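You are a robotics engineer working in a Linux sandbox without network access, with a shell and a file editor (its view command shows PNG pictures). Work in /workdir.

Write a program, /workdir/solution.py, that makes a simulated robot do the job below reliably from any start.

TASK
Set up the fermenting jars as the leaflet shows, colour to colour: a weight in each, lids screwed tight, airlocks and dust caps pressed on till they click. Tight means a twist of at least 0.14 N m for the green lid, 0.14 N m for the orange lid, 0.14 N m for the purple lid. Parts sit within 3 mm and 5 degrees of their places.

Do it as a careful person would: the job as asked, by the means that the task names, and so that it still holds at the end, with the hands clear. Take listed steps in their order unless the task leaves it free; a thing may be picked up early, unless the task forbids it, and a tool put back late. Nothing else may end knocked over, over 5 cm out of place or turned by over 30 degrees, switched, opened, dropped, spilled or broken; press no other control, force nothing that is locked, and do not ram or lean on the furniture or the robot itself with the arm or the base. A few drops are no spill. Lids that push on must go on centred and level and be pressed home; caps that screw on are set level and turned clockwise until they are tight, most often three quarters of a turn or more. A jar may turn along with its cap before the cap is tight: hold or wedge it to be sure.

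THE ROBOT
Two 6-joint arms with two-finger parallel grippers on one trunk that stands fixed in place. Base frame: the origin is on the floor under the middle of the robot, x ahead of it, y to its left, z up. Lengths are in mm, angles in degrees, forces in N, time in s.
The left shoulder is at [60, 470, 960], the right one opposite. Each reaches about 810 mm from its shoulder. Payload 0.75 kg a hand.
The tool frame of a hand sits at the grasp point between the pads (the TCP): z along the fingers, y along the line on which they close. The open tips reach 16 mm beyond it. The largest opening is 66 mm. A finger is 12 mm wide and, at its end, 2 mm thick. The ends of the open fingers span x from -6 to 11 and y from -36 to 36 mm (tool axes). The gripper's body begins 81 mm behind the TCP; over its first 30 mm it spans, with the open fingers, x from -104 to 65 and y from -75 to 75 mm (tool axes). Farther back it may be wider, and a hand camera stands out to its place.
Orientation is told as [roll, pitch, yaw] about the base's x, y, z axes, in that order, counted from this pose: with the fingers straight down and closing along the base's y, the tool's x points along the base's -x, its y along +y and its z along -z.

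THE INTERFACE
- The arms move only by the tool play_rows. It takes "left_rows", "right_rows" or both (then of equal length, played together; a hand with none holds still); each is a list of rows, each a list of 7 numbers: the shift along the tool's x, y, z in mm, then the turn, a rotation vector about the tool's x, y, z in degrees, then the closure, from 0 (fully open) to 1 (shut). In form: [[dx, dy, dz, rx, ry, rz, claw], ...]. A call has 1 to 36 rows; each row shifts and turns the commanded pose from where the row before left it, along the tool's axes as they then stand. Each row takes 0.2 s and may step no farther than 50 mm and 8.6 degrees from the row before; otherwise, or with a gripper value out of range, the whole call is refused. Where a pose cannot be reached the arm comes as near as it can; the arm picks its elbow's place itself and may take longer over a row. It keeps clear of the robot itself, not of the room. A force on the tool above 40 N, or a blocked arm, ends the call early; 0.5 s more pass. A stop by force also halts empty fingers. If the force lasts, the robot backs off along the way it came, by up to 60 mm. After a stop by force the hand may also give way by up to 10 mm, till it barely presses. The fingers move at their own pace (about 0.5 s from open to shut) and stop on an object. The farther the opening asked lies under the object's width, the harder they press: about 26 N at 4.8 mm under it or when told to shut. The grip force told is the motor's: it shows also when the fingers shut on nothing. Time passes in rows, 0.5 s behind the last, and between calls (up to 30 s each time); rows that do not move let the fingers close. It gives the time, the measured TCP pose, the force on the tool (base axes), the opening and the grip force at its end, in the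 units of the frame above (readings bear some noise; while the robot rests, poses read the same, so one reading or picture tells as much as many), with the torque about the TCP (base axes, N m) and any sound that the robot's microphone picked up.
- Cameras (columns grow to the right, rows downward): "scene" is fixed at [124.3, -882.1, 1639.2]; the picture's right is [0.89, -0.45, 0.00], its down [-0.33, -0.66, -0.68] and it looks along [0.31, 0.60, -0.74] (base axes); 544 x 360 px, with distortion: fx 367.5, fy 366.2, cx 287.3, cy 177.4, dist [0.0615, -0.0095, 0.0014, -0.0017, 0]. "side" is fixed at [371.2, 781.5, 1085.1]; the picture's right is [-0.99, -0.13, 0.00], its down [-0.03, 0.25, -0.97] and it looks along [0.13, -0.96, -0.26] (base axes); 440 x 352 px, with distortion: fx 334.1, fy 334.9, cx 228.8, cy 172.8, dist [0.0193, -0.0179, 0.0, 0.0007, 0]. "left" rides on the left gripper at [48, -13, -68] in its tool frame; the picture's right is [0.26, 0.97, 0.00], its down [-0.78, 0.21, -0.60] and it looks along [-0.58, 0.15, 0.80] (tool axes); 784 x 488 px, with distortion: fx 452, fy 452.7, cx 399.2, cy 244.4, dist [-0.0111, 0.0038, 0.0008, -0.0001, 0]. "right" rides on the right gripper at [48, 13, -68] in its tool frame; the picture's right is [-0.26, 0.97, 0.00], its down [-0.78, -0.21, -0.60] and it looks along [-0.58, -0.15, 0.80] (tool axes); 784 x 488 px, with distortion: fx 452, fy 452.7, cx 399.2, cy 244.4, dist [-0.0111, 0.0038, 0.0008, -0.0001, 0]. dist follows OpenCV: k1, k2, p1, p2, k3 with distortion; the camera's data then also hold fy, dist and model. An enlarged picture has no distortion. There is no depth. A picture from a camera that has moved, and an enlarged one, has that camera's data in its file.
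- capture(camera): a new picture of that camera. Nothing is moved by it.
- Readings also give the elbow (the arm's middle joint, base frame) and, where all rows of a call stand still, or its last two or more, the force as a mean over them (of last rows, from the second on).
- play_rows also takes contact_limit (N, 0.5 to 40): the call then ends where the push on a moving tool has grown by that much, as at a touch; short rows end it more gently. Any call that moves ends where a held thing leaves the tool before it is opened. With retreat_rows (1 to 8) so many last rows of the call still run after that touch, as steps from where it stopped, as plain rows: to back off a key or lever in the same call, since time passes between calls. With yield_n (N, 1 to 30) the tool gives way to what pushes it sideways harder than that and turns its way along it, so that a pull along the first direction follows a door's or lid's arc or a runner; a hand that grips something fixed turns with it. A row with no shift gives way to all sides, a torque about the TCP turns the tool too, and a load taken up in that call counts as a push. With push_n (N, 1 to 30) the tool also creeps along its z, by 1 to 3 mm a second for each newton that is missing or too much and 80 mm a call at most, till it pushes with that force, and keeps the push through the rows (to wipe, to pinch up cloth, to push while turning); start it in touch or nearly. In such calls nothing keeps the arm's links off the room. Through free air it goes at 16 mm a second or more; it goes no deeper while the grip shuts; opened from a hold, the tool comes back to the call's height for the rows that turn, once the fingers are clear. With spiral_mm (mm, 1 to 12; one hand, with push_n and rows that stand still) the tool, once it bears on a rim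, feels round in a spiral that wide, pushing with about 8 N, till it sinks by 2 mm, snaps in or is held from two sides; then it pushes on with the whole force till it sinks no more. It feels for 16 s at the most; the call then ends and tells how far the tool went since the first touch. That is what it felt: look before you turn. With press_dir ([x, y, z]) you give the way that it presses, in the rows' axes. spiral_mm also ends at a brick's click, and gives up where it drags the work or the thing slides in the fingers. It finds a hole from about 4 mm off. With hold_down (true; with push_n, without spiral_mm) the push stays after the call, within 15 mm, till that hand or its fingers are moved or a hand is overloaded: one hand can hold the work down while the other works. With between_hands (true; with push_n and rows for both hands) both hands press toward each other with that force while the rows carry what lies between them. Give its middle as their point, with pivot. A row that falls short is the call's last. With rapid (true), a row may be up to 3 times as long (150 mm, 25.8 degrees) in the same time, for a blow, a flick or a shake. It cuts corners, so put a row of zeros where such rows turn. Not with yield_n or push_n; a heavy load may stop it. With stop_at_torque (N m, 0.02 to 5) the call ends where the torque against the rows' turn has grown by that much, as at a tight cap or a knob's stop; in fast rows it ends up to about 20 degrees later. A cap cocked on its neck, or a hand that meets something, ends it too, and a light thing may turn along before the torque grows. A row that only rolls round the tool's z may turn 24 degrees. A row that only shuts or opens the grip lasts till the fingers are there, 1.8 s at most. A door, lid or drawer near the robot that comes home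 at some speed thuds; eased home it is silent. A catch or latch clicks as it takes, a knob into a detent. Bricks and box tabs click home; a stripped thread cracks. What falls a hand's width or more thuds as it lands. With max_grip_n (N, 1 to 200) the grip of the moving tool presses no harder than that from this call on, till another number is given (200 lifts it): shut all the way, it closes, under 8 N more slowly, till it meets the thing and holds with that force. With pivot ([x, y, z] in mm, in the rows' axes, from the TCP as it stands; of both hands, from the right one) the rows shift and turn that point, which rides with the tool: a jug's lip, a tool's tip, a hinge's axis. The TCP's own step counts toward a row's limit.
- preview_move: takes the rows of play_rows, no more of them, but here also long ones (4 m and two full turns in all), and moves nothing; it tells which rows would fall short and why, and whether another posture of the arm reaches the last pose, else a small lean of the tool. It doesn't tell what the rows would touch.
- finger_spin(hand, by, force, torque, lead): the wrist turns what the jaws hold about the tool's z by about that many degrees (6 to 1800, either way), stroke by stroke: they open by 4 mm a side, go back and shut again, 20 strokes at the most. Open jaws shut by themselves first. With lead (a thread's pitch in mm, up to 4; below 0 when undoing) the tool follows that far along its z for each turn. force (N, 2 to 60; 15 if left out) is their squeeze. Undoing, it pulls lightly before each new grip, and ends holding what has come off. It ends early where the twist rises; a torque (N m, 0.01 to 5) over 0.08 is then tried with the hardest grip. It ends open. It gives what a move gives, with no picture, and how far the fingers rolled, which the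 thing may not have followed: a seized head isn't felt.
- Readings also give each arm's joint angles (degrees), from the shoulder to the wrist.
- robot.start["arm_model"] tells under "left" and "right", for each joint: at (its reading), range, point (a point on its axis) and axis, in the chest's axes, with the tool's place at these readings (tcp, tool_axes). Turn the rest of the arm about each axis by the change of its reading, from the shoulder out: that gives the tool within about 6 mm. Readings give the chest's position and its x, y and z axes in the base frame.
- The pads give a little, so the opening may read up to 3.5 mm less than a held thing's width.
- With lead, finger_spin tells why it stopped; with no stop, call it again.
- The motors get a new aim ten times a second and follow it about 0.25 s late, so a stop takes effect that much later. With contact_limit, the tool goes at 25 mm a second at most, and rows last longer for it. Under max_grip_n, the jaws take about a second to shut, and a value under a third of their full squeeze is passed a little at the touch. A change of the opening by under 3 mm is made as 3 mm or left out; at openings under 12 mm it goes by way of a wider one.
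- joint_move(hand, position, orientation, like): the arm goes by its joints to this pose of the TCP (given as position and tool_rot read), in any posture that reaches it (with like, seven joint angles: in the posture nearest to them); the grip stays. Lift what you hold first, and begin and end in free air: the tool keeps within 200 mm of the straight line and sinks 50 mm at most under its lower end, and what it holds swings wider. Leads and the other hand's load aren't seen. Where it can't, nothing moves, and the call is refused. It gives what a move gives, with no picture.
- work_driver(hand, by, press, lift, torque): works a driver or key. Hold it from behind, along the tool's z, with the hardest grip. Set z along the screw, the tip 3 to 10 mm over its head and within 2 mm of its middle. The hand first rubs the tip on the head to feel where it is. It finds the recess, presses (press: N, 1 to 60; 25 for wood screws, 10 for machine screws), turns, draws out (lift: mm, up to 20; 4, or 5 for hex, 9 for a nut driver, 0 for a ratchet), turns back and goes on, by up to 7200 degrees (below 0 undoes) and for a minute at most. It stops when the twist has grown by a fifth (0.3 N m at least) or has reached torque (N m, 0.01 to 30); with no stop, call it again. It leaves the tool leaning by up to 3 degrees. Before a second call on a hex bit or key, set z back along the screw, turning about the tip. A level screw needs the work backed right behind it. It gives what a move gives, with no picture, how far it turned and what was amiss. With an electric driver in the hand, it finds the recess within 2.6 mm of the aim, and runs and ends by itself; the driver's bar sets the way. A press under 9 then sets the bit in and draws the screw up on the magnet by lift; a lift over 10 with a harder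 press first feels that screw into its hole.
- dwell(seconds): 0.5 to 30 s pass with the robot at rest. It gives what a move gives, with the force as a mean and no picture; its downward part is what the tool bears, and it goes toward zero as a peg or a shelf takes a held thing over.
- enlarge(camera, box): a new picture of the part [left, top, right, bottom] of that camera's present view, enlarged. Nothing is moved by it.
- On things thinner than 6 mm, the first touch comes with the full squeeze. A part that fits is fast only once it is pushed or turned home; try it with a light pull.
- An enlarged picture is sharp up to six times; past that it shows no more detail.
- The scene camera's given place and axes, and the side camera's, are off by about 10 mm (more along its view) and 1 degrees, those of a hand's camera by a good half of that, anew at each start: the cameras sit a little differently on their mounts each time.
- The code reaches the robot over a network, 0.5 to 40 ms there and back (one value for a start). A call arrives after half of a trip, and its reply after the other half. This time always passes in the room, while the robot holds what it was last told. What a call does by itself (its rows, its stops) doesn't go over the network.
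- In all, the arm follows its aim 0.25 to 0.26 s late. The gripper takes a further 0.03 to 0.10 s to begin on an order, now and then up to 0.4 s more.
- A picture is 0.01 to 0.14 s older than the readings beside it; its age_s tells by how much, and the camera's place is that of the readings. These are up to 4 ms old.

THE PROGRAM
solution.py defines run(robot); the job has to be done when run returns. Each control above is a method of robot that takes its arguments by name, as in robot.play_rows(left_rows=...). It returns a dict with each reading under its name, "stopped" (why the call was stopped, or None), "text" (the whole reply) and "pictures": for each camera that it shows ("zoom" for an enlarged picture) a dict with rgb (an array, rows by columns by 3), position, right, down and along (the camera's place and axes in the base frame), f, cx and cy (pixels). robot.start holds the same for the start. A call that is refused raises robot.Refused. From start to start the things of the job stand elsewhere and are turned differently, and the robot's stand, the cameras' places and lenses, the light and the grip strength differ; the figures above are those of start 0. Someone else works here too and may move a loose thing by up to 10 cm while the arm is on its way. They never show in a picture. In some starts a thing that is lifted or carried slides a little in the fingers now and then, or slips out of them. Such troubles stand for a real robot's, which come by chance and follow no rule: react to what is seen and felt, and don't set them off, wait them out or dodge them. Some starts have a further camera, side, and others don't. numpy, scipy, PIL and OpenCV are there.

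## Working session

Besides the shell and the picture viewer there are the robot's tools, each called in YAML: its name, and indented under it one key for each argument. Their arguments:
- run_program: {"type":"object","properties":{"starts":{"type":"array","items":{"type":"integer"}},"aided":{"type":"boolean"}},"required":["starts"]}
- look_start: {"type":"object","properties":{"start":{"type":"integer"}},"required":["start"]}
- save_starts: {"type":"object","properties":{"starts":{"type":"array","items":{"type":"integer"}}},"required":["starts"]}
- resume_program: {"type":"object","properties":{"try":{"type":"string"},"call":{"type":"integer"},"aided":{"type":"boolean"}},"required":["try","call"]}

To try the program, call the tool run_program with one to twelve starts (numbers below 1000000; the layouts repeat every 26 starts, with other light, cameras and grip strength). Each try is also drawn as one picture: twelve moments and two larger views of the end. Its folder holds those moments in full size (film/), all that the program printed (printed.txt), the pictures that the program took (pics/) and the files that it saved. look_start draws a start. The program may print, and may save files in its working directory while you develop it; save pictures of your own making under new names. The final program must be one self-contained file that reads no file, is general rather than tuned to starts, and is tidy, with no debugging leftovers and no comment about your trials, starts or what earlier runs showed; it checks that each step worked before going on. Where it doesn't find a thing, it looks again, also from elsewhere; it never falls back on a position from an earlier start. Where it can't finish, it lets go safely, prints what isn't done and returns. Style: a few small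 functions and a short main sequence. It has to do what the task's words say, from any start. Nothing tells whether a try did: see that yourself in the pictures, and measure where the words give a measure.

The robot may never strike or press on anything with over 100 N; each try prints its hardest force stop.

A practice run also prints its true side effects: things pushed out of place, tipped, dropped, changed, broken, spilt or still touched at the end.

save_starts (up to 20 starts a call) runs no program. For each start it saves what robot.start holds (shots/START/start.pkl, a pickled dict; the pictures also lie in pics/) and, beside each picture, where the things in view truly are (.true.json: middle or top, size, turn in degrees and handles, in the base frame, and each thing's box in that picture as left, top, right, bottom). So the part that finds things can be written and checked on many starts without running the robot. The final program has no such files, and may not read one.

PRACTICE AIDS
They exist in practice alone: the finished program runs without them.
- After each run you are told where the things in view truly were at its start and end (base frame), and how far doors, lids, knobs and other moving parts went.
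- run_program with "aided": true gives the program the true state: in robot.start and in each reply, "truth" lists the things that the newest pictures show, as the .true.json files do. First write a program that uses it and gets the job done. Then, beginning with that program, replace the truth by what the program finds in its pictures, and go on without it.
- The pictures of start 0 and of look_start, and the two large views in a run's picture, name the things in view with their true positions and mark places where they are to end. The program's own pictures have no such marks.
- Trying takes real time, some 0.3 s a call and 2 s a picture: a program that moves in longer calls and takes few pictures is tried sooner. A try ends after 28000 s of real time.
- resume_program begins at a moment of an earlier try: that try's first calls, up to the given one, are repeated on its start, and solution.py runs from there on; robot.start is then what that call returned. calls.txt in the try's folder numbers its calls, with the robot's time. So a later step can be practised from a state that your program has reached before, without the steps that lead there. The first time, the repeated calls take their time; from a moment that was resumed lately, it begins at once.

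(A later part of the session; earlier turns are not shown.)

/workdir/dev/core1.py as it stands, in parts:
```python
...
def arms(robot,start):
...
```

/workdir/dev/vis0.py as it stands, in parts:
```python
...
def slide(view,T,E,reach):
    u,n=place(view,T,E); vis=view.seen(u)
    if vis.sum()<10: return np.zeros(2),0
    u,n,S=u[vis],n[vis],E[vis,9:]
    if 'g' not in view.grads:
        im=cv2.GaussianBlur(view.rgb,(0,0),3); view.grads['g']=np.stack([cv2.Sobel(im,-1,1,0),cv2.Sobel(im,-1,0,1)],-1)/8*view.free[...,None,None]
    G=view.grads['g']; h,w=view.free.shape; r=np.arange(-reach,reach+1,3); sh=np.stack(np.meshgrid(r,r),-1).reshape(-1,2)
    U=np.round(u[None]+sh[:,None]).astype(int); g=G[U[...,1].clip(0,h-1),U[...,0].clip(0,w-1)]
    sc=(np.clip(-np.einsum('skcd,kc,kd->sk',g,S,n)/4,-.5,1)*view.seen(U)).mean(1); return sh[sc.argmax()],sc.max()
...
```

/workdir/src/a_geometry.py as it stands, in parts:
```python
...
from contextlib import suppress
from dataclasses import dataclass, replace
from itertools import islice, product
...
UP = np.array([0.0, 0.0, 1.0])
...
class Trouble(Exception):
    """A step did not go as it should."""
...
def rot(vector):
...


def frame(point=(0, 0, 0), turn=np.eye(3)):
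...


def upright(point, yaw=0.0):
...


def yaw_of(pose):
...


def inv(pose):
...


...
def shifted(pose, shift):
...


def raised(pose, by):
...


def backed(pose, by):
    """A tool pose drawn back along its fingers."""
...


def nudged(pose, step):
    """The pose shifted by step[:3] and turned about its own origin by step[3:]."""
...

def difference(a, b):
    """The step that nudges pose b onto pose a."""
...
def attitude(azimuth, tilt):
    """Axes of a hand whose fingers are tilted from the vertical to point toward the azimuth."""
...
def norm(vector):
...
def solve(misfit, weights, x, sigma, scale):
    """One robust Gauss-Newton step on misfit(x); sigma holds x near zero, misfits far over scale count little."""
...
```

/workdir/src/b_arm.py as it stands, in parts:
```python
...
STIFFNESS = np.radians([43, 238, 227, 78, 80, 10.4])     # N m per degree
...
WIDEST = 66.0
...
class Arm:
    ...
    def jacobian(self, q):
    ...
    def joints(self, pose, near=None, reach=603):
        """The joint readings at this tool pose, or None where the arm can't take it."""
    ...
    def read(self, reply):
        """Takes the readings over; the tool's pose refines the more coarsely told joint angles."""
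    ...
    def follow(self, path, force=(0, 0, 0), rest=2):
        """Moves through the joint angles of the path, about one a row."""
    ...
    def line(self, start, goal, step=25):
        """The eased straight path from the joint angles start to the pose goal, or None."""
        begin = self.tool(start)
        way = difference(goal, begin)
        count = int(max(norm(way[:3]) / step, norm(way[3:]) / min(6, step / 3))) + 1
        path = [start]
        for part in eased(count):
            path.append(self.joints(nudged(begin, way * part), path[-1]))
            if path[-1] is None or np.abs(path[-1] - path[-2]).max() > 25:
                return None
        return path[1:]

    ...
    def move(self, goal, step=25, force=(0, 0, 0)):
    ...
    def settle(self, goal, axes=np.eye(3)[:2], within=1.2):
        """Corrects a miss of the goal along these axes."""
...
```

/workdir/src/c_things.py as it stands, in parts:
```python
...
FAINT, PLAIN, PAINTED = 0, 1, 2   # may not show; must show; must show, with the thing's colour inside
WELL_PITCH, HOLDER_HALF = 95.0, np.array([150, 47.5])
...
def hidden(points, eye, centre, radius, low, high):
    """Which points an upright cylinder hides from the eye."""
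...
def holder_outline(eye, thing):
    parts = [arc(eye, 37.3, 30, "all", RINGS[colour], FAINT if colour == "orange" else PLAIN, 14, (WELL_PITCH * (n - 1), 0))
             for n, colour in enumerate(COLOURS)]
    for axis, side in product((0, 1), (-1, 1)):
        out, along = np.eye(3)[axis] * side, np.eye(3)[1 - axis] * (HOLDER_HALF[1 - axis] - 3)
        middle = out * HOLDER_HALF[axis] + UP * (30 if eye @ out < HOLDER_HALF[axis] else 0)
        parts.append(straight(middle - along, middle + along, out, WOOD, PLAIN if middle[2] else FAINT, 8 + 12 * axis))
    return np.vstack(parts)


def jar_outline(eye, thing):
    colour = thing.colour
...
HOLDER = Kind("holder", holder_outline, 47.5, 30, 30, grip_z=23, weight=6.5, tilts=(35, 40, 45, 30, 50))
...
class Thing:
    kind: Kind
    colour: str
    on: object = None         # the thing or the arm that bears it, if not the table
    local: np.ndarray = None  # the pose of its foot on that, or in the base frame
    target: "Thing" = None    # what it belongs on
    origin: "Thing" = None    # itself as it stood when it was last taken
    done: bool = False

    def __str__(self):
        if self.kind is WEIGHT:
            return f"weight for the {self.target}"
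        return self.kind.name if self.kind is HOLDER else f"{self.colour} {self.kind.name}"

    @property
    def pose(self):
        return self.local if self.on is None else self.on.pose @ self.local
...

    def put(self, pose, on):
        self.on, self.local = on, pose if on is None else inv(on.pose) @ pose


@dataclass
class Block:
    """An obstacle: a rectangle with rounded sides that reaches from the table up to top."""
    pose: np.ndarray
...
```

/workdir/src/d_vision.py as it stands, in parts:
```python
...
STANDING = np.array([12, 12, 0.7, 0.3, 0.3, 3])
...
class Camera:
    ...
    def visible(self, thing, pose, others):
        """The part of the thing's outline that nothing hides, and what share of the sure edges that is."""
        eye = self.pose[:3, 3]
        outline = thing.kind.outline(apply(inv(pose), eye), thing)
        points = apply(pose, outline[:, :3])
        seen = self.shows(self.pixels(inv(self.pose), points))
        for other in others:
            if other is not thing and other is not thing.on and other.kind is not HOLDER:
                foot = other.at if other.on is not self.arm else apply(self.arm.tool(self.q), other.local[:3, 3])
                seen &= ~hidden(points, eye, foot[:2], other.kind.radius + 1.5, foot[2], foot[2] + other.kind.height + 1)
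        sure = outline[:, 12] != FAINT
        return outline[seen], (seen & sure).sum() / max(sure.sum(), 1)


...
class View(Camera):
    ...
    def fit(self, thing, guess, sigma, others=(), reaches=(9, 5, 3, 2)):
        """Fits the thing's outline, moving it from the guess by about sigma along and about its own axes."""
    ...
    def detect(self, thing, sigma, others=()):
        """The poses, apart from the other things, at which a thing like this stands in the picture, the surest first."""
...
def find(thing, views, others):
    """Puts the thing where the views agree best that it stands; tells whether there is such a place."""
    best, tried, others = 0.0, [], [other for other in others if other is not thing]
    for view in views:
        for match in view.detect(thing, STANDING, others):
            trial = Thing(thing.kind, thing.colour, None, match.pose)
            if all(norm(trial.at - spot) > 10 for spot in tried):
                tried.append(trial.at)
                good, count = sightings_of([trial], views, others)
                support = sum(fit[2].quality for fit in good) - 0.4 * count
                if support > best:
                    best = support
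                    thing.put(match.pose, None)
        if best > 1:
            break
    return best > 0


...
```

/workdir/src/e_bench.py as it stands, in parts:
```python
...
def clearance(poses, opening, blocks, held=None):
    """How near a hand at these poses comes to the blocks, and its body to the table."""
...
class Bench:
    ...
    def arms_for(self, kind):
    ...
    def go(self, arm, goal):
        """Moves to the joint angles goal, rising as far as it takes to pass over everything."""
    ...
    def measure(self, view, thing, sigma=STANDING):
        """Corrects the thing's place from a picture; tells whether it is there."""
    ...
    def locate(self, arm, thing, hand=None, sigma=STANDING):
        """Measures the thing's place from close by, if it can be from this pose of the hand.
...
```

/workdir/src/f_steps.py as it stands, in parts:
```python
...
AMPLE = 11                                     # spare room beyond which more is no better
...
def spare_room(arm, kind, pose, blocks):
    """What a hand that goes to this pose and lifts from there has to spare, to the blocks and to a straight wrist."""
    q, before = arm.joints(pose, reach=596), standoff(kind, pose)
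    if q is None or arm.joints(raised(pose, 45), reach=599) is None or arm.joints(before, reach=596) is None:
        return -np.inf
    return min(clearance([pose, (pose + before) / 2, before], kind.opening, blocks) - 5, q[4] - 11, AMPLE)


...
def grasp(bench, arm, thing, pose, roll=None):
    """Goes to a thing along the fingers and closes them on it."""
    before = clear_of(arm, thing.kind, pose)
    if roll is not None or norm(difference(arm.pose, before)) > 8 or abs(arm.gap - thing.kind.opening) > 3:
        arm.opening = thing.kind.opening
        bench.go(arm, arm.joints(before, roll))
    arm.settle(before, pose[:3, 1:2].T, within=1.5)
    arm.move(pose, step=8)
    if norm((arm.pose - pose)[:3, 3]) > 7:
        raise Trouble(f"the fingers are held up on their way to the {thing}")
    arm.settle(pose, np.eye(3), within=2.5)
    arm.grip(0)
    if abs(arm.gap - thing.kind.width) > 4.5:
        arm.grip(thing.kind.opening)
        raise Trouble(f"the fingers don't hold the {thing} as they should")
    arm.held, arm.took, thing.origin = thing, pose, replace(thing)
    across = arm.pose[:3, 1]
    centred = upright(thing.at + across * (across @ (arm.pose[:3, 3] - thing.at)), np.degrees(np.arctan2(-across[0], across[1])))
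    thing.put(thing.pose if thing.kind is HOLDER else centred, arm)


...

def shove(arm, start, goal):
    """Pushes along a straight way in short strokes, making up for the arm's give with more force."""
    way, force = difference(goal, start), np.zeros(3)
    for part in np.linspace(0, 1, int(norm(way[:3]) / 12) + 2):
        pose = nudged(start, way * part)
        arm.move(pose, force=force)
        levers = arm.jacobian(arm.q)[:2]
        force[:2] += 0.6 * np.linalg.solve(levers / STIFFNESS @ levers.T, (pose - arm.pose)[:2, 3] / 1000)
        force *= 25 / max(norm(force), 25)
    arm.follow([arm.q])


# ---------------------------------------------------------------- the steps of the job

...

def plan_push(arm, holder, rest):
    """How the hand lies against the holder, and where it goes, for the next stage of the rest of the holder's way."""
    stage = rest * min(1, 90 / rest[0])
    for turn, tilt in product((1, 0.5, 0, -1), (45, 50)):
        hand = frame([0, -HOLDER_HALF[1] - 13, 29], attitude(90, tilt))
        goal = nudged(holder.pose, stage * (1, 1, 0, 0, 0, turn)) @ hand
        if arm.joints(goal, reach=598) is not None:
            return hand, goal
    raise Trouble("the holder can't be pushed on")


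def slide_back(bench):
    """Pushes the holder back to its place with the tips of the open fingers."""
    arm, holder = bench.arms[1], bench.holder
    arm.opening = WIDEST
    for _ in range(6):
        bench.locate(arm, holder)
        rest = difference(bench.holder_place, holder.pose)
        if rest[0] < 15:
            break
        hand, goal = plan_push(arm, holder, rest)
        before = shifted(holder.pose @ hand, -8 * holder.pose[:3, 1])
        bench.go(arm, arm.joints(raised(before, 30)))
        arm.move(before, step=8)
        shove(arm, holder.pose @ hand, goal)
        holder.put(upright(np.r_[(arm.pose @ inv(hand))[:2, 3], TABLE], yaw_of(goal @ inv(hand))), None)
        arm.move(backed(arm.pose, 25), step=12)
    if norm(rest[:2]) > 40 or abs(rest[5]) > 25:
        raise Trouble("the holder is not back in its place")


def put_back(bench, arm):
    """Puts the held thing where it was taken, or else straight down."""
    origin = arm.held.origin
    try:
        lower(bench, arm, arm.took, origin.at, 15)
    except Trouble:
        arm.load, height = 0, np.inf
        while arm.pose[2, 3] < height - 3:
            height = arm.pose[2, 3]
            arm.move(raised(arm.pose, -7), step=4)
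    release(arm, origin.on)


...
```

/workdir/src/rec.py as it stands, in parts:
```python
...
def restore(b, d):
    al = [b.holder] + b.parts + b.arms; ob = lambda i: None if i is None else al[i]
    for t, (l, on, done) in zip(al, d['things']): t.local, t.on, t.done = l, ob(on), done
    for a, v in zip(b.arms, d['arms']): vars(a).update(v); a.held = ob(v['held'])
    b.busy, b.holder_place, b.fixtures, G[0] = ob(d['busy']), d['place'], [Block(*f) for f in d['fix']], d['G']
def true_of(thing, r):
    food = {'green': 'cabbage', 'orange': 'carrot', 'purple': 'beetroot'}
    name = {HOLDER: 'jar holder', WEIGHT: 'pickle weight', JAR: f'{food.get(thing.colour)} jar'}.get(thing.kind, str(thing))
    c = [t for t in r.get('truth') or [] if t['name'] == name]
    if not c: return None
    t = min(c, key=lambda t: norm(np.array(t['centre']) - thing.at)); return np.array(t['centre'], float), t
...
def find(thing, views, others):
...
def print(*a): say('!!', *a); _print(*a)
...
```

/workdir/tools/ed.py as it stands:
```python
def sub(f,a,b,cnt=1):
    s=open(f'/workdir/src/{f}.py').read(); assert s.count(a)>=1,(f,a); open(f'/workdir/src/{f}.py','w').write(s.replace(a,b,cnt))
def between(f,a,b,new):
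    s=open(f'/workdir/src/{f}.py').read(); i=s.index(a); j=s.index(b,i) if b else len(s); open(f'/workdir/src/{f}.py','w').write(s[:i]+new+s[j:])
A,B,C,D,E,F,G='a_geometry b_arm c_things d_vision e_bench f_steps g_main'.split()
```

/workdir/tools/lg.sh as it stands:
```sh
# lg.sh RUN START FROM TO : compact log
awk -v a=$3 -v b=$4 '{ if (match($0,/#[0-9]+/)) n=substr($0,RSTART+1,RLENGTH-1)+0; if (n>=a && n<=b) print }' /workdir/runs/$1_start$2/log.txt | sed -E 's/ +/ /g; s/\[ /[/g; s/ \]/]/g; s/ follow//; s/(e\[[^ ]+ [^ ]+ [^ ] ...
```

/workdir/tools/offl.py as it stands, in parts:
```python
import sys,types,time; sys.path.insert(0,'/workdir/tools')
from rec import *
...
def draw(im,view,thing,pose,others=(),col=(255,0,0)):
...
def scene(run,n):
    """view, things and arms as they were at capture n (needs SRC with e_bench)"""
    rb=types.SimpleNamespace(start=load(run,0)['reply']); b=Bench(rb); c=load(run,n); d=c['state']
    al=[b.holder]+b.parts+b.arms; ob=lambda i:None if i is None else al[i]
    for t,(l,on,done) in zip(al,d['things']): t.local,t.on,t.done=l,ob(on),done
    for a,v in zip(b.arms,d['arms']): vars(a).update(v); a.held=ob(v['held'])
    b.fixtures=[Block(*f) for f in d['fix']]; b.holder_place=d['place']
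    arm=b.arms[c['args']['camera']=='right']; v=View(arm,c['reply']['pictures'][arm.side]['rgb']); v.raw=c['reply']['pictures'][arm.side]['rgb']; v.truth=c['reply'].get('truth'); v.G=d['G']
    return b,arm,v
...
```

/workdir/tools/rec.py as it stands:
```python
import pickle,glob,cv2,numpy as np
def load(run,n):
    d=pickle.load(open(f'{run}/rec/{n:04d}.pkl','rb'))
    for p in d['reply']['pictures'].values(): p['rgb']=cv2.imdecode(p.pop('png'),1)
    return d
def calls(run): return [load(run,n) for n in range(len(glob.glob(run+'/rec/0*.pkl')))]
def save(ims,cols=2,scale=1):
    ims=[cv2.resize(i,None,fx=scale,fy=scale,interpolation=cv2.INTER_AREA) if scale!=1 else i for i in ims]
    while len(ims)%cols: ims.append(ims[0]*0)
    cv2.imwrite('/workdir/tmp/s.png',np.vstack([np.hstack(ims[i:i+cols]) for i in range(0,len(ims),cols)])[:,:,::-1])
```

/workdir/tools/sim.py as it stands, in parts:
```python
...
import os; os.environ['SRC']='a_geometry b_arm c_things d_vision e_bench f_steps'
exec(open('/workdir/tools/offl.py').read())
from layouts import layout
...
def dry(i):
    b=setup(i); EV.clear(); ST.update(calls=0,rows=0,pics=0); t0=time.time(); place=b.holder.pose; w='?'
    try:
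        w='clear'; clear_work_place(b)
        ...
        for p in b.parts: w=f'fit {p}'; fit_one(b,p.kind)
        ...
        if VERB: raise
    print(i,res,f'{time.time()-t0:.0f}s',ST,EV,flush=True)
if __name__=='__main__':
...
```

View /workdir/runs/023_start44/film.png

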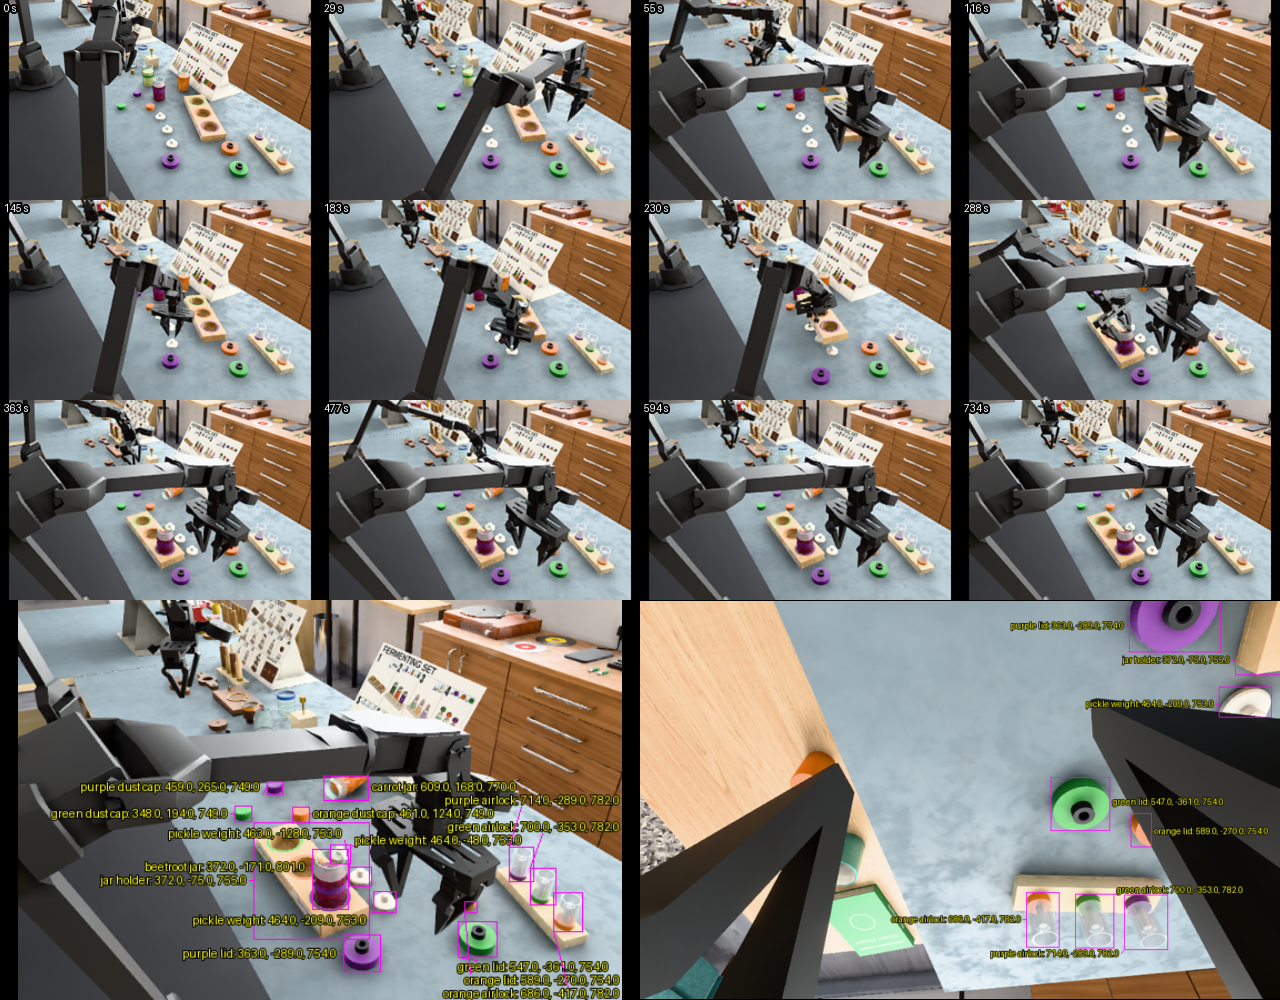

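```bash
cd /workdir; for s in 12 1 6 21 33 50 29 44; do echo $s $(grep '== slide_back' runs/023_start$s/log.txt) $(tail -1 runs/023_start$s/log.txt) $(stat -c %y runs/023_start$s/rec/0000.pkl runs/023_start$s/log.txt | cut -c12-19); done; n=$(grep -n '== slide_back' runs/023_start29/log.txt | cut -d: -f1); sed -n "$n,\$p" runs/023_start29/log.txt | grep -v FIND | sed -E 's/ +/ /g; s/\[ /[/g; s/ \]/]/g; s/ follow//' | cut -c1-150 | head -60
```

```text
12 == slide_back call 560 t1073 real1681 end real2484 cpu227 14:40:20 15:21:44
1 == slide_back call 592 t1090 real1688 end real3476 cpu483 14:41:06 15:39:02
6 == slide_back call 587 t1097 real1674 end real3557 cpu501 14:41:04 15:40:21
21 == slide_back call 552 t1024 real1617 end real3435 cpu483 14:40:23 15:37:37
33 == slide_back call 604 t1128 real1772 end real3840 cpu566 14:40:21 15:44:20
50 == slide_back call 582 t1085 real1674 end real3617 cpu547 14:41:05 15:41:21
29 == slide_back call 626 t1154 real1844 end real4191 cpu616 14:41:05 15:50:55
44 end real1101 cpu91 14:40:23 14:58:43
== slide_back call 626 t1154 real1844
 #627 1158s l p[299.8 330. 1019.5] e[-0.2 -0. -0.6 -0. -0.1 -0.2] n15 F1 Mz0.04 g58.6 
 #629 1166s r p[313.1 -84.2 887.9] e[-1. 0.3 0.4 -0.1 0.2 -0.] n27 F2 Mz0.04 g66.0 
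 #631 SEE holder q1.00 at[369.4 -74.7 739.6] d[-1.2 -2.2 1.2] ERR[-0.5 -0.3 -0.4] tilt0 yaw0.1 
 #632 1172s r p[301.1 -73.5 800.6] e[0.2 1.4 2. 0.4 -0. 0.3] n13 F3 Mz-0.05 g66.0 
 #634 1174s r p[301.1 -75.6 768.8] e[0.2 -0.7 0.1 -0.2 0.1 -0.1] n5 F4 Mz-0.06 g66.0 
 #635 1176s r p[308.3 -74.6 769.2] e[-0.5 0.3 0.6 -0.1 0.1 -0.1] n1 F3 Mz-0.03 g66.0 
 #636 1177s r p[308.2 -72.3 767.4] e[-12. 6. -1.3 0.1 0.6 0.6] n1 f[0. -0. 0.] F-1 Mz-0.34 g66.0 
 #637 1178s r p[320.9 -77. 766.6] e[-10.5 4.7 -2.1 -0.1 0.3 1.1] n2 f[0. 0. 0.] F-5 Mz-0.21 g66.0 
 #638 1179s r p[333.3 -80.6 766.3] e[-9.4 4.5 -2.3 -0.1 0.6 1.] n1 f[0.1 0. 0.] F-5 Mz-0.25 g66.0 
 #639 1180s r p[344.9 -83.2 767.2] e[-9. 5.3 -1.5 0. 0.2 0.9] n1 f[0.1 0. 0.] F-5 Mz-0.26 g66.0 
 #640 1182s r p[355.8 -86.1 767.4] e[-9.4 5.8 -1.2 0.1 0.1 0.9] n1 f[0.1 0. 0.] F1 Mz-0.17 g66.0 
 #641 1183s r p[367.5 -87.1 768.8] e[-9. 8.1 0.2 0.1 0.1 1.4] n1 f[0.2 0. 0.] F1 Mz-0.14 g66.0 
 #642 1184s r p[378. -93. 765.7] e[-9.7 5.6 -2.9 -0.3 0.4 1.1] n1 f[0.2 0. 0.] F4 Mz-0.11 g66.0 
 #643 1185s r p[389.1 -96.7 766.4] e[-9.9 5.3 -2.3 -0.3 0.3 1.2] n1 f[0.2 0. 0.] F-4 Mz-0.11 g66.0 
 #644 1186s r p[388.8 -95.9 766.1] e[-0.3 0.8 -0.3 0.1 0. 0.1] n1 F0 Mz0.08 g66.0 
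 #645 1188s r p[370.7 -97.5 783.6] e[-0.6 -0. -0.3 -0. 0.2 0.1] n4 F-5 Mz0.02 g66.0 
 #646 1195s r p[339.3 -197.3 997.3] e[0.8 0.8 -0.6 -0.1 -0.1 0.1] n23 F-4 Mz-0.07 g66.0 
 #648 SEE holder q0.08 at[448.8 -90.4 740.] d[0. 0. 0.] ERR[0. -18.1 0.] tilt0 yaw-1.1 NOT SEEN
 #649 1205s r p[346.6 -190. 905.8] e[-0.1 -0. -1.2 -0. -0.1 0.1] n9 F3 Mz-0.04 g66.0 
 #651 SEE holder q0.17 at[448.8 -90.4 740.] d[0. 0. 0.] ERR[0. -18.1 0.] tilt0 yaw-1.1 NOT SEEN
 #652 1218s r p[347.2 -98.1 939.3] e[0.4 -0.1 0. 0.1 0.1 0.2] n11 F-1 Mz0.08 g66.0 
 #654 SEE holder q0.15 at[448.8 -90.4 740.] d[0. 0. 0.] ERR[0. -18.1 0.] tilt0 yaw-1.1 NOT SEEN
 #655 1230s r p[338.6 -198. 967.] e[0.1 0.1 -0.8 -0.1 0.1 -0.2] n11 F0 Mz-0.07 g66.0 
 #658 1239s r p[282.1 -199.9 966.5] e[-0.1 -0.6 -1.4 -0. 0.1 0.] n2 F0 Mz0.01 g66.0 
 #661 1252s r p[381.2 -77.6 799.] e[1. 1.1 -0. 0.1 0.1 0.] n22 F4 Mz-0.08 g66.0 
 #663 1255s r p[380.2 -79.3 770.3] e[-0.1 -0.6 1.2 -0.1 0.3 -0.1] n5 F3 Mz-0.06 g66.0 
 #664 1256s r p[387.2 -78.9 768.8] e[-1. -0.9 -0.3 -0.4 0.1 0.2] n1 F3 Mz-0.08 g66.0 
 #665 1257s r p[387. -76.2 766.3] e[-11.3 6.1 -2.8 0.2 0.7 0.7] n1 f[0. 0. 0.] F4 Mz-0.28 g66.0 
 #666 1259s r p[398.1 -80.5 766.6] e[-10.2 6.2 -2.5 0.1 0.6 1.] n1 f[0.1 0. 0.] F0 Mz-0.38 g66.0 
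 #667 1260s r p[408.9 -85.6 767.3] e[-9.5 5.4 -1.8 -0.2 0.6 0.9] n1 f[0.1 0. 0.] F1 Mz-0.18 g66.0 
 #668 1261s r p[418.3 -89.9 765.1] e[-10.1 5.4 -4. -0. 0.5 0.9] n1 f[0.1 0. 0.] F3 Mz-0.12 g66.0 
 #669 1262s r p[428.9 -94.6 766.5] e[-9.6 5.1 -2.6 -0.6 0.4 1.2] n1 f[0.2 0.1 0.] F-1 Mz-0.22 g66.0 
 #670 1263s r p[438.8 -98.9 765.6] e[-9.7 5.1 -3.5 -0.3 0.5 0.9] n1 f[0.2 0.1 0.] F4 Mz-0.12 g66.0 
 #671 1264s r p[449.7 -102.7 766.2] e[-8.8 5.7 -2.9 -0.4 0.7 1.2] n1 f[0.3 0.1 0.] F5 Mz-0.01 g66.0 
 #672 1266s r p[458.8 -107.1 766.2] e[-9.8 5.5 -2.8 -0.6 0.3 1.4] n1 f[0.3 0.1 0.] F5 Mz0.05 g66.0 
 #673 1267s r p[470.7 -113.1 766.] e[-7.9 3.8 -3.1 -0.4 0.3 1.2] n1 f[0.3 0.1 0.] F3 Mz0.14 g66.0 
 #674 1268s r p[470.6 -112.9 765.8] e[-0.1 0.2 -0.1 -0.1 0.1 0.1] n1 F-2 Mz0.08 g66.0 
 #675 1270s r p[453.7 -115.6 782.5] e[0.4 0. -1.1 -0.1 -0.2 0.3] n4 F-6 Mz0.12 g66.0 
 #676 1276s r p[449.9 -166.9 939.1] e[0.5 -0.5 -0.2 -0.1 0. -0.1] n21 F-3 Mz-0.08 g66.0 
 #678 SEE holder q0.07 at[530.1 -103.4 740.] d[0. 0. 0.] ERR[5.3 -41.3 0.] tilt0 yaw-2.1 NOT SEEN
 #679 1289s r p[487.1 -136.6 959.9] e[0.4 0.7 -0.1 -0. -0. -0.] n12 F-4 Mz0.07 g66.0 
 #681 SEE holder q0.11 at[530.1 -103.4 740.] d[0. 0. 0.] ERR[5.3 -41.3 0.] tilt0 yaw-2.1 NOT SEEN
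 #682 1305s r p[463.1 -157.4 869.8] e[1.3 -0.7 -0.3 -0.1 -0.1 0.3] n17 F4 Mz-0.03 g66.0 
 #684 SEE holder q0.00 at[530.1 -103.4 740.] d[0. 0. 0.] ERR[5.3 -41.3 0.] tilt0 yaw-2.1 NOT SEEN
 #685 1312s r p[409.3 -197.8 968.] e[0.8 0.5 0.2 -0.1 0. -0.1] n8 F-4 Mz0.09 g66.0 
 #688 1323s r p[420.2 -176.8 968.4] e[-0.1 0.4 0.6 -0.1 -0.1 0.3] n2 F-2 Mz-0.06 g66.0 
 #691 1335s r p[402.5 -290.6 966.2] e[-0.7 0.6 -1.6 -0.1 -0. 0.1] n5 F0 Mz0.09 g66.0 
 #694 1345s r p[281.5 -199.6 967.6] e[-0.7 -0.3 -0.3 0.1 -0.1 0.] n9 F0 Mz-0.06 g66.0 
 #697 1356s r p[331.1 -450.7 1001.1] e[1.1 -0.7 1.1 -0.1 -0.2 0.5] n19 F-2 Mz0.02 g66.0 
 #699 1360s l p[424.7 160.9 968.3] e[2. 0.7 0.5 -0. 0.1 0.2] n11 F-2 Mz0.05 g65.5 
 #702 1368s l p[298.6 330.7 1018.8] e[-1.4 0.7 -1.2 -0. 0. 0.2] n11 F2 Mz-0.05 g65.5 
 #704 1374s r p[568.7 -159.9 967.3] e[0.4 0.4 -0.6 0.1 0.2 -0.2] n23 F2 Mz-0.05 g66.0 
 #707 1386s r p[258. -314.4 966.8] e[-0.5 0.6 -1.1 -0.1 0.2 0.3] n28 F3 Mz-0.03 g66.0 
 #710 1396s r p[557. -277. 967.9] e[0.7 -0.9 0.1 -0.2 -0.1 -0.] n19 F-2 Mz0.1 g66.0 
 #713 1404s r p[329.3 -449.6 999.3] e[-0.7 0.4 -0.7 0.1 0. 0.6] n15 F1 Mz0.04 g66.0 
 #715 1408s l p[284.7 182.8 966.1] e[-0.4 1.2 -1.7 0.5 0.2 -0.2] n9 F1 Mz0.02 g65.5 
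 #718 1418s l p[569.8 143.3 969.4] e[-0.4 0.1 1.5 0.1 -0.1 0.] n22 F-4 Mz-0.09 g65.5 
 #721 1429s l p[300.2 330.2 1019.7] e[0.2 0.2 -0.3 0. -0.1 0.4] n22 F1 Mz0.0 g65.5 
 #723 1432s r p[390.3 -393.4 966.4] e[0.6 1.1 -1.5 0.1 0.2 -0.1] n5 F3 Mz0.06 g66.0 
```

```bash
cd /workdir; python3 tools/scr.py 023 | cut -c1-200; grep -h 'snap' runs/023*/log.txt | sed -E 's/.* ([lr]) follow.*f\[.* (-[0-9]+)\.\].*/\1 \2/' | cut -c1-30 | sort | uniq -c; for s in 33 50; do n=$(grep -n '^!!' runs/023_start$s/log.txt | head -1 | cut -d: -f1); sed -n "$((n-8)),$((n+3))p" runs/023_start$s/log.txt | sed -E 's/ +/ /g; s/\[ /[/g; s/ \]/]/g; s/ follow//' | cut -c1-160; echo; done
```

```text
1 13 13 11 13 15 12 13 12 12 9 8 (z865.5 e0.3,0.2) | 12 13 10 8 15 6 28 33 (z862.5 e0.9,-1.4) | 
1 7 11 10 12 11 11 12 12 8 11 14 (z866.5 e-0.2,0.7) | 10 11 7 8 11 9 20 27 33 29 (z862.6 e0.7,-0.2) | 
1 8 9 13 12 11 12 10 8 11 4 9 (z865.9 e0.3,0.2) | 10 5 8 6 9 15 25 31 26 25 37 (z862.5 e-0.1,1.3) | 
12 14 14 0 15 11 16 13 14 11 13 15 (z864.1 e0.4,-0.2) | 11 13 10 14 15 13 17 29 6 31 (z862.3 e0.1,1.5) | 
12 9 15 13 14 14 12 8 17 12 16 11 (z866.1 e-0.2,0.4) | 16 14 13 10 9 16 32 23 34 (z861.1 e-1.,-1.1) | 
12 16 11 8 11 14 10 13 8 13 17 15 (z866.4 e0.4,1.) | 16 13 15 16 10 12 27 29 35 (z861.9 e-0.1,0.4) | 
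21 9 12 12 16 12 12 12 14 12 17 14 (z866.1 e-0.4,-0.4) | 12 12 11 16 13 12 27 30 37 (z862.9 e1.5,-0.7) | 
21 10 13 17 12 12 18 13 14 13 14 15 (z866. e-0.7,0.2) | 7 17 13 11 18 13 27 35 49 (z863.8 e0.5,-0.) | 
21 14 9 12 12 5 8 12 13 10 12 18 (z865.6 e-0.1,0.6) | 10 19 16 15 18 17 31 30 (z864.3 e0.2,-1.1) | 
29 9 10 10 9 14 16 13 14 11 9 16 (z867.6 e-0.3,0.5) | 12 16 14 11 14 10 20 33 30 (z861.6 e-0.5,1.2) | 
29 11 8 11 13 14 12 12 11 12 12 13 (z866.1 e-0.5,0.3) | 16 9 19 15 15 15 26 31 40 (z859.7 e-0.4,0.7) | 
29 13 19 15 16 15 16 19 12 11 14 10 (z866. e-0.8,0.3) | 19 15 14 18 24 15 31 37 (z862.5 e0.9,-0.9) | 
33 11 11 6 13 11 12 14 12 10 11 14 (z865.1 e-0.2,0.8) | 11 9 12 10 10 10 23 29 27 29 (z860.8 e0.7,0.2) | 
33 7 10 9 6 6 9 7 11 7 9 9 (z865.1 e-1.,0.3) | 10 10 12 11 11 14 28 28 (z862.2 e-0.5,0.3) | 
33 15 17 10 11 4 5 8 4 4 12 8 (z864.9 e-0.6,0.3) | 6 11 9 8 7 12 24 44 42 (z862.2 e-1.5,1.4) | 
50 the fingers are held up on their 13 13 19 13 9 11 12 10 12 12 16 (z866.7 e-0.3,1.3) | 10 16 12 12 12 18 34 12 31 (z862.4 e0.2,-0.5) | 
50 13 15 11 14 10 15 10 16 13 11 4 (z866. e0.1,1.1) | 17 15 7 13 15 13 32 33 (z863.3 e0.2,-0.7) | 
50 16 12 18 15 13 18 3 16 8 12 11 (z866. e-0.1,1.2) | 10 14 16 15 9 8 25 32 34 (z862. e-0.,-0.6) | 
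6 13 12 12 6 13 11 13 12 11 14 11 (z863.5 e-0.4,0.7) | 12 15 10 10 9 12 26 30 28 (z860.6 e-1.3,0.1) | 
6 7 12 15 11 8 9 13 13 13 15 11 (z865.7 e-0.3,0.3) | 10 12 11 7 12 12 27 31 23 31 (z862.5 e-1.1,0.9) | 
6 15 18 11 16 9 10 11 13 9 14 12 (z864.1 e0.3,0.9) | 9 14 16 0 9 14 36 29 (z862.1 e1.,0.2) | 
      7 l -11
     14 l -16
     17 r -16
      4 r -22
 #74 144s r p[447.3 -24.1 770.6] e[0.3 1.2 1.9 0.1 -0.2 0.] n1 F0 Mz-0.03 g23.4 
 #75 145s r grip p[448.2 -23. 770.6] F0 Mz-0.04 g13.7 
 #76 148s r p[447.9 -23.6 814.3] e[0.8 1.7 5.5 0.5 -0.3 0.1] n7 F-4 Mz-0.04 g13.7 
 #77 149s r p[463.2 -31.4 787.3] e[3.2 -1.4 0.3 0.1 -0.2 -0.2] n2 F2 Mz0.08 g13.7 
 #79 HELD weight for the purple jar q1.00/1.00/0.43 d[0.2 0.1 1.8 0.9 -1.2 0.] ERR[0.9 0.7 1.8] tilt0 | target ERR[0.1 0.7 0.] tilt0
 #80 151s r p[463.9 -26.4 778.7] e[1.8 1.5 5.7 0.4 -0.6 0.3] n2 F3 Mz-0.06 g13.7 
 #81 152s r p[464.1 -25.7 784.] e[2. 2.2 11. 0.5 -0.5 0.1] n1 F6 Mz0.11 g13.7 
 #82 154s r p[462.4 -27.8 777.4] e[0.2 0.1 4.5 0.1 -0.1 0.] n1 F4 Mz-0.01 g13.7 
!! clear_work_place: the right arm can't take a straight way
 #83 156s r p[458.7 -32.1 836.8] e[0.4 0.1 -0.6 0.1 -0.1 0.] n5 F-2 Mz0.02 g13.7 
 #85 158s r p[446.8 -23.5 801.1] e[-0.2 1.8 -0.6 0.2 0. -0.1] n2 F-3 Mz0.06 g13.7 
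 #87 HELD weight for the purple jar q1.00/1.00/0.34 d[-0. 0. 0.3 0.2 -0.3 0.] ERR[0.4 0.9 2.] tilt1 | target ERR[0.1 0.7 0.] tilt0

 #284 517s r p[369.7 15.3 878.9] e[-0.8 -0.6 -1.2 -0.3 0.2 -0.] n1 F-4 Mz0.07 g58.8 
 #285 519s r p[370.1 16.5 869.] e[-0.4 0.5 1.9 0. -0.1 0.1] n4 F8 Mz-0.08 g58.8 
 #286 520s r p[370.2 16.6 868.9] e[0.1 0.1 5.8 0.2 -0.2 0.1] n2 f[-0. -0. -1.] F13 Mz0.0 g58.8 
 #287 521s r p[369.8 16.1 869.1] e[-0.4 -0.5 0.2 -0.2 0.1 0.] n1 F-4 Mz-0.03 g58.8 
 #288 522s r grip p[370.1 16.5 865.3] F0 Mz0.0 g65.9 
 #289 524s r p[370.6 17.7 907.8] e[0.4 1.2 2.5 0.5 -0.3 0.] n5 F0 Mz-0.01 g65.9 
 #291 534s r p[372.3 18.4 908.3] e[1.4 2. -1.7 0.1 -0.1 0.2] n33 F1 Mz-0.1 g65.9 
 #293 537s r p[371.6 17.6 877.4] e[0.8 1.2 7.4 0.5 -0.4 -0.1] n8 F1 Mz0.07 g65.9 
!! fit_one: the fingers are held up on their way to the green lid
 #294 539s r p[369.6 14.2 937.1] e[0.2 0. -0.3 0.1 -0.1 -0.] n5 F-4 Mz0.01 g65.9 
 #296 541s r p[370.9 16.2 907.9] e[0. -0.3 -2.1 -0.1 0. 0.1] n1 F2 Mz-0.06 g65.9 
 #298 544s r p[371.3 16.9 870.9] e[0.5 0.4 0.9 0.1 -0.2 0.1] n8 F2 Mz0.0 g65.9 
```

```bash
cd /workdir; cat > tmp/e3.py <<'E'
import sys; sys.path.insert(0,'tools')
from ed import *
sub(A,"from dataclasses import dataclass, replace","from dataclasses import dataclass, field, replace")
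sub(C,'''PLAIN if middle[2] else FAINT, 8 + 12 * axis))
    return np.vstack(parts)''','''PLAIN if middle[2] else FAINT, 8 + 12 * axis))
    outline = np.vstack(parts)
    for jar in thing.bears:
        outline = outline[~hidden(outline[:, :3], eye, jar.local[:2, 3], 32, 6, 120)]
    return outline''')
sub(C,'''    done: bool = False
''','''    bears: list = field(default_factory=list)
    done: bool = False
''')
sub(C,'''    def put(self, pose, on):
        self.on, self.local = on, pose if on is None else inv(on.pose) @ pose
''','''    def put(self, pose, on):
        if self.seated:
            self.on.bears.remove(self)
        self.on, self.local = on, pose if on is None else inv(on.pose) @ pose
        if self.seated:
            on.bears.append(self)
''')
sub(D,"if other is not thing and other is not thing.on and other.kind is not HOLDER:",
      "if other not in (thing, thing.on) and other.kind is not HOLDER and not (thing.kind is HOLDER and other.seated):")
sub(D,"trial = Thing(thing.kind, thing.colour, None, match.pose)","trial = replace(thing, on=None, local=match.pose)")
sub(B,'''            path.append(self.joints(nudged(begin, way * part), path[-1]))''','''            path.append(self.joints(nudged(begin, way * part), path[-1], reach=605.5))''')
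sub(F,"- 5, q[4] - 11, AMPLE)","- 5, q[2] - 27, q[4] - 11, AMPLE)")
sub(F,"to the blocks and to a straight wrist","to the blocks and to straight joints")
sub(F,'''    if norm((arm.pose - pose)[:3, 3]) > 7:
        raise Trouble(f"the fingers are held up on their way to the {thing}")
    arm.settle(pose, np.eye(3), within=2.5)
''','''    arm.settle(pose, np.eye(3), within=2.5)
    if norm((arm.pose - pose)[:3, 3]) > 6:
        raise Trouble(f"the fingers are held up on their way to the {thing}")
''')
between(F,"def shove(","# ---------------------------------------------------------------- the steps",'''def shove(arm, poses):
    """Pushes through the poses, making up for the arm's give with more force."""
    force = np.zeros(3)
    for pose in poses:
        arm.move(pose, force=force)
        levers = arm.jacobian(arm.q)[:2]
        give = levers / np.degrees(STIFFNESS) @ levers.T * 1000   # mm per N
        force[:2] += 0.5 * np.linalg.solve(give, (pose - arm.pose)[:2, 3])
        force *= 20 / max(norm(force), 20)
    arm.follow([arm.q])


def push(bench, way, turn):
    """Pushes the holder along one of its axes with the tips of the open fingers, and turns it evenly as it goes."""
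    holder, ahead = bench.holder, way / norm(way)
    places = [holder.pose @ upright(rot(UP * turn * part / 2) @ way * part, turn * part)
              for part in np.linspace(0, 1, int(norm(way) / 12) + 2)]
    for arm, tilt in product(bench.arms_for(HOLDER), (45, 50, 40)):
        hand = frame(UP * 29 - ahead * (np.abs(ahead[:2]) @ HOLDER_HALF + 13), attitude(np.angle(ahead @ (1, 1j, 0), deg=True), tilt))
        poses = [holder.pose @ shifted(hand, -8 * ahead)] + [place @ hand for place in places]
        if all(arm.joints(pose, reach=596) is not None for pose in poses) and clearance(poses, WIDEST, bench.fixtures) > 0:
            arm.opening = WIDEST
            bench.go(arm, arm.joints(raised(poses[0], 30)))
            arm.move(poses[0], step=8)
            shove(arm, poses[1:])
            holder.put(places[-1], None)
            return arm.move(backed(arm.pose, 25), step=12)
    raise Trouble("the holder can't be pushed on")


''')
between(F,"def plan_push(","def put_back(",'''def slide_back(bench):
    """Pushes the holder back to its place: first lengthwise, then ahead in stages."""
    for _ in range(8):
        bench.locate(bench.busy or bench.arms[1], bench.holder)
        rest = inv(bench.holder.pose) @ bench.holder_place
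        ahead, turn = rest[1, 3], yaw_of(rest)
        aside = rest[0, 3] + ahead * np.tan(np.radians(turn / 2))
        if abs(aside) > 18:
            push(bench, np.array([aside, 0, 0]), 0)
        elif ahead > 12:
            stage = ahead / np.ceil(ahead / 100)
            push(bench, np.array([0, stage, 0]), np.clip(turn * stage / ahead, -stage / 6, stage / 6))
        else:
            return
    raise Trouble("the holder is not back in its place")


''')
E
python3 tmp/e3.py
python3 - <<'E'
s=open('/workdir/src/rec.py').read()
s=s.replace("    for a, v in zip(b.arms, d['arms']): vars(a).update(v); a.held = ob(v['held'])\n","    for t in al[:16]:\n        if t.seated: t.on.bears.append(t)\n    for a, v in zip(b.arms, d['arms']): vars(a).update(v); a.held = ob(v['held'])\n")
open('/workdir/src/rec.py','w').write(s)
s=open('/workdir/tools/offl.py').read()
s=s.replace("    for a,v in zip(b.arms,d['arms'])","    for t in al[:16]:\n        if t.seated: t.on.bears.append(t)\n    for a,v in zip(b.arms,d['arms'])")
open('/workdir/tools/offl.py','w').write(s)
E
cat > tools/t3.py <<'E'
# loaded holder: measure / find on the recorded slide_back views
import sys,re; sys.path.insert(0,'/workdir/tools')
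from offl import *
for s in sys.argv[1:]:
    run=f'/workdir/runs/023_start{s}'; L=open(run+'/log.txt').read(); L=L[L.index('== slide_back'):]
    for n in [int(x) for x in re.findall(r'#(\d+) SEE holder',L)][:7]:
        b,arm,v=scene(run,n); t=[t for t in v.truth if t['name']=='jar holder']
        if not t: print(s,n,'not in view'); continue
        T=inv(v.G)@upright([*t[0]['centre'][:2],740],t[0]['yaw']); h=b.holder; e0=difference(h.pose,T)
        q=v.fit(h,T,STANDING,b.known).quality; share=v.visible(h,T,b.known)[1]; t0=time.time()
        ok=b.measure(v,h) and 'measure' or find(h,[v],b.known) and 'find'
        print(s,n,f'q at truth {q:.2f} share {share:.2f}',e0[[0,1,5]].round(),ok,difference(h.pose,T)[[0,1,5]].round(1) if ok else '',f'{time.time()-t0:.0f}s',flush=True)
E
(python3 tools/t3.py 29 1 6 > tmp/a.txt 2>&1 & python3 tools/t3.py 21 33 50 > tmp/b.txt 2>&1; wait); cat tmp/a.txt tmp/b.txt
```

```text
29 631 q at truth 1.00 share 0.83 [1. 2. 0.] measure [-0.5 -0.3  0.1] 0s
29 648 q at truth 1.00 share 0.72 [  0. -18.  -1.] find [-0.9 -0.1  0. ] 2s
29 651 q at truth 1.00 share 0.79 [  0. -18.  -1.] find [-0.6  0.3 -0.1] 2s
29 654 q at truth 1.00 share 0.92 [  0. -18.  -1.] find [-0.9  0.1  0. ] 2s
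29 678 q at truth 1.00 share 0.78 [  5. -41.  -2.] find [ 37.1  -0.9 -22.6] 2s
29 681 q at truth 1.00 share 0.83 [  5. -41.  -2.] find [-0.2 -0.2  0.3] 2s
29 684 q at truth 1.00 share 0.89 [  5. -41.  -2.] find [-0.5  0.1  0.2] 2s
1 597 q at truth 1.00 share 0.94 [-0.  2. -0.] measure [ 0.5 -0.1 -0.2] 0s
1 614 q at truth 1.00 share 0.97 [ 1. 23. -1.] find [-0.7 -0.4  0.6] 1s
1 617 q at truth 1.00 share 0.96 [ 1. 23. -1.] find [-0.2 -0.4  0.4] 2s
1 620 q at truth 1.00 share 1.00 [ 1. 23. -1.] find [-0.8 -0.5  0.4] 2s
1 711 q at truth 1.00 share 0.97 [ 1. 23. -1.] find [-0.8 -0.3  0.6] 2s
1 714 q at truth 1.00 share 0.96 [ 1. 23. -1.] find [-0.3 -0.4  0.4] 2s
1 717 q at truth 1.00 share 0.98 [ 1. 23. -1.] find [-0.6 -0.5  0.3] 3s
6 592 q at truth 1.00 share 0.89 [ 1.  0. -1.] measure [-0.1  0.5 -0.4] 0s
6 609 q at truth 1.00 share 0.73 [  1. -15.  -1.] False  2s
6 612 q at truth 1.00 share 0.69 [  1. -15.  -1.] find [-0.1 -0.5 -0.2] 2s
6 615 q at truth 1.00 share 0.83 [  1. -15.  -1.] find [-0.1 -0.3 -0.3] 2s
6 632 q at truth 1.00 share 0.67 [  6. -31.  -2.] find [-0.6  0.1  0. ] 2s
6 635 q at truth 1.00 share 0.67 [  6. -31.  -2.] find [-0.3  0.1  0.1] 3s
6 638 q at truth 1.00 share 0.75 [  6. -31.  -2.] find [-0.3  0.4  0. ] 3s
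21 557 q at truth 1.00 share 0.88 [-1.  0.  0.] measure [-0.1 -1.3  0.4] 0s
21 574 q at truth 1.00 share 0.84 [ -2. -12.  -1.] find [-0.9 -0.5  0.5] 4s
21 577 q at truth 1.00 share 0.89 [ -2. -12.  -1.] find [-1.4 -0.2  0.5] 3s
21 580 q at truth 1.00 share 0.90 [ -2. -12.  -1.] find [-1.1 -0.7  0.4] 2s
21 671 q at truth 1.00 share 0.83 [ -2. -12.  -1.] find [-1.  -0.5  0.5] 4s
21 674 q at truth 1.00 share 0.89 [ -2. -12.  -1.] find [-0.4  1.1  0.4] 2s
21 677 q at truth 1.00 share 0.90 [ -2. -12.  -1.] find [-0.5 -0.1  0.5] 3s
33 609 q at truth 1.00 share 0.95 [ 0.  0. -0.] measure [ 1.1 -0.3 -0.4] 0s
33 626 q at truth 1.00 share 0.78 [ -1. -13.  -1.] measure [ 0.5 -0.3  0. ] 0s
33 643 q at truth 1.00 share 0.73 [ -2. -24.  -1.] find [ 0.2 -0.3  0.5] 2s
33 646 q at truth 1.00 share 0.68 [ -2. -24.  -1.] find [ 0.9 -0.4  0.4] 2s
33 649 q at truth 1.00 share 0.70 [ -2. -24.  -1.] find [ 1.1 -0.3  0.4] 2s
33 675 q at truth 1.00 share 0.78 [ -3. -28.  -1.] find [0.7 0.4 0.4] 2s
33 678 q at truth 1.00 share 0.69 [ -3. -28.  -1.] False  3s
50 587 q at truth 1.00 share 0.94 [-1. -1.  0.] measure [-1.1  0.1  0.4] 0s
50 605 q at truth 1.00 share 0.79 [ -0. -30.  -1.] find [ 0.3  0.6 -0.1] 2s
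50 608 q at truth 1.00 share 0.72 [ -0. -30.  -1.] find [ 0.1  0.3 -0.2] 2s
50 611 q at truth 1.00 share 0.65 [ -0. -30.  -1.] False  3s
50 636 q at truth 1.00 share 0.58 [  5. -62.  -8.] find [-1.  -0.3 -0.3] 3s
50 639 q at truth 1.00 share 0.61 [  5. -62.  -8.] find [-0.2 -0.1 -0.2] 3s
50 642 q at truth 1.00 share 0.72 [  5. -62.  -8.] find [ 39.7  86.4 -34.9] 2s
```

```bash
cd /workdir; rm -f tmp/s.png; cat > tmp/v.py <<'E'
import sys; sys.path.insert(0,'/workdir/tools')
from offl import *
ims=[]
for s,n in ((29,678),(50,642),(6,609),(50,611)):
    b,arm,v=scene(f'/workdir/runs/023_start{s}',n); h=b.holder
    ms=v.detect(h,STANDING,[o for o in b.known if o is not h]); print(s,n,[(m.pose[:2,3].round(),round(yaw_of(m.pose)),round(m.quality,2),len(m.points)) for m in ms])
    im=v.raw.copy()
    for m,c in zip(ms,((255,0,0),(0,0,255),(0,255,0))): draw(im,v,h,m.pose,(),c)
    ims.append(im)
cv2.imwrite('tmp/s.png',np.vstack([np.hstack(ims[:2]),np.hstack(ims[2:])])[...,::-1])
E
python3 tmp/v.py
```

```text
29 678 [(array([562., -63.]), -102, np.float64(0.76), 54)]
50 642 [(array([569.,  15.]), -115, np.float64(0.85), 37)]
6 609 []
50 611 []
```

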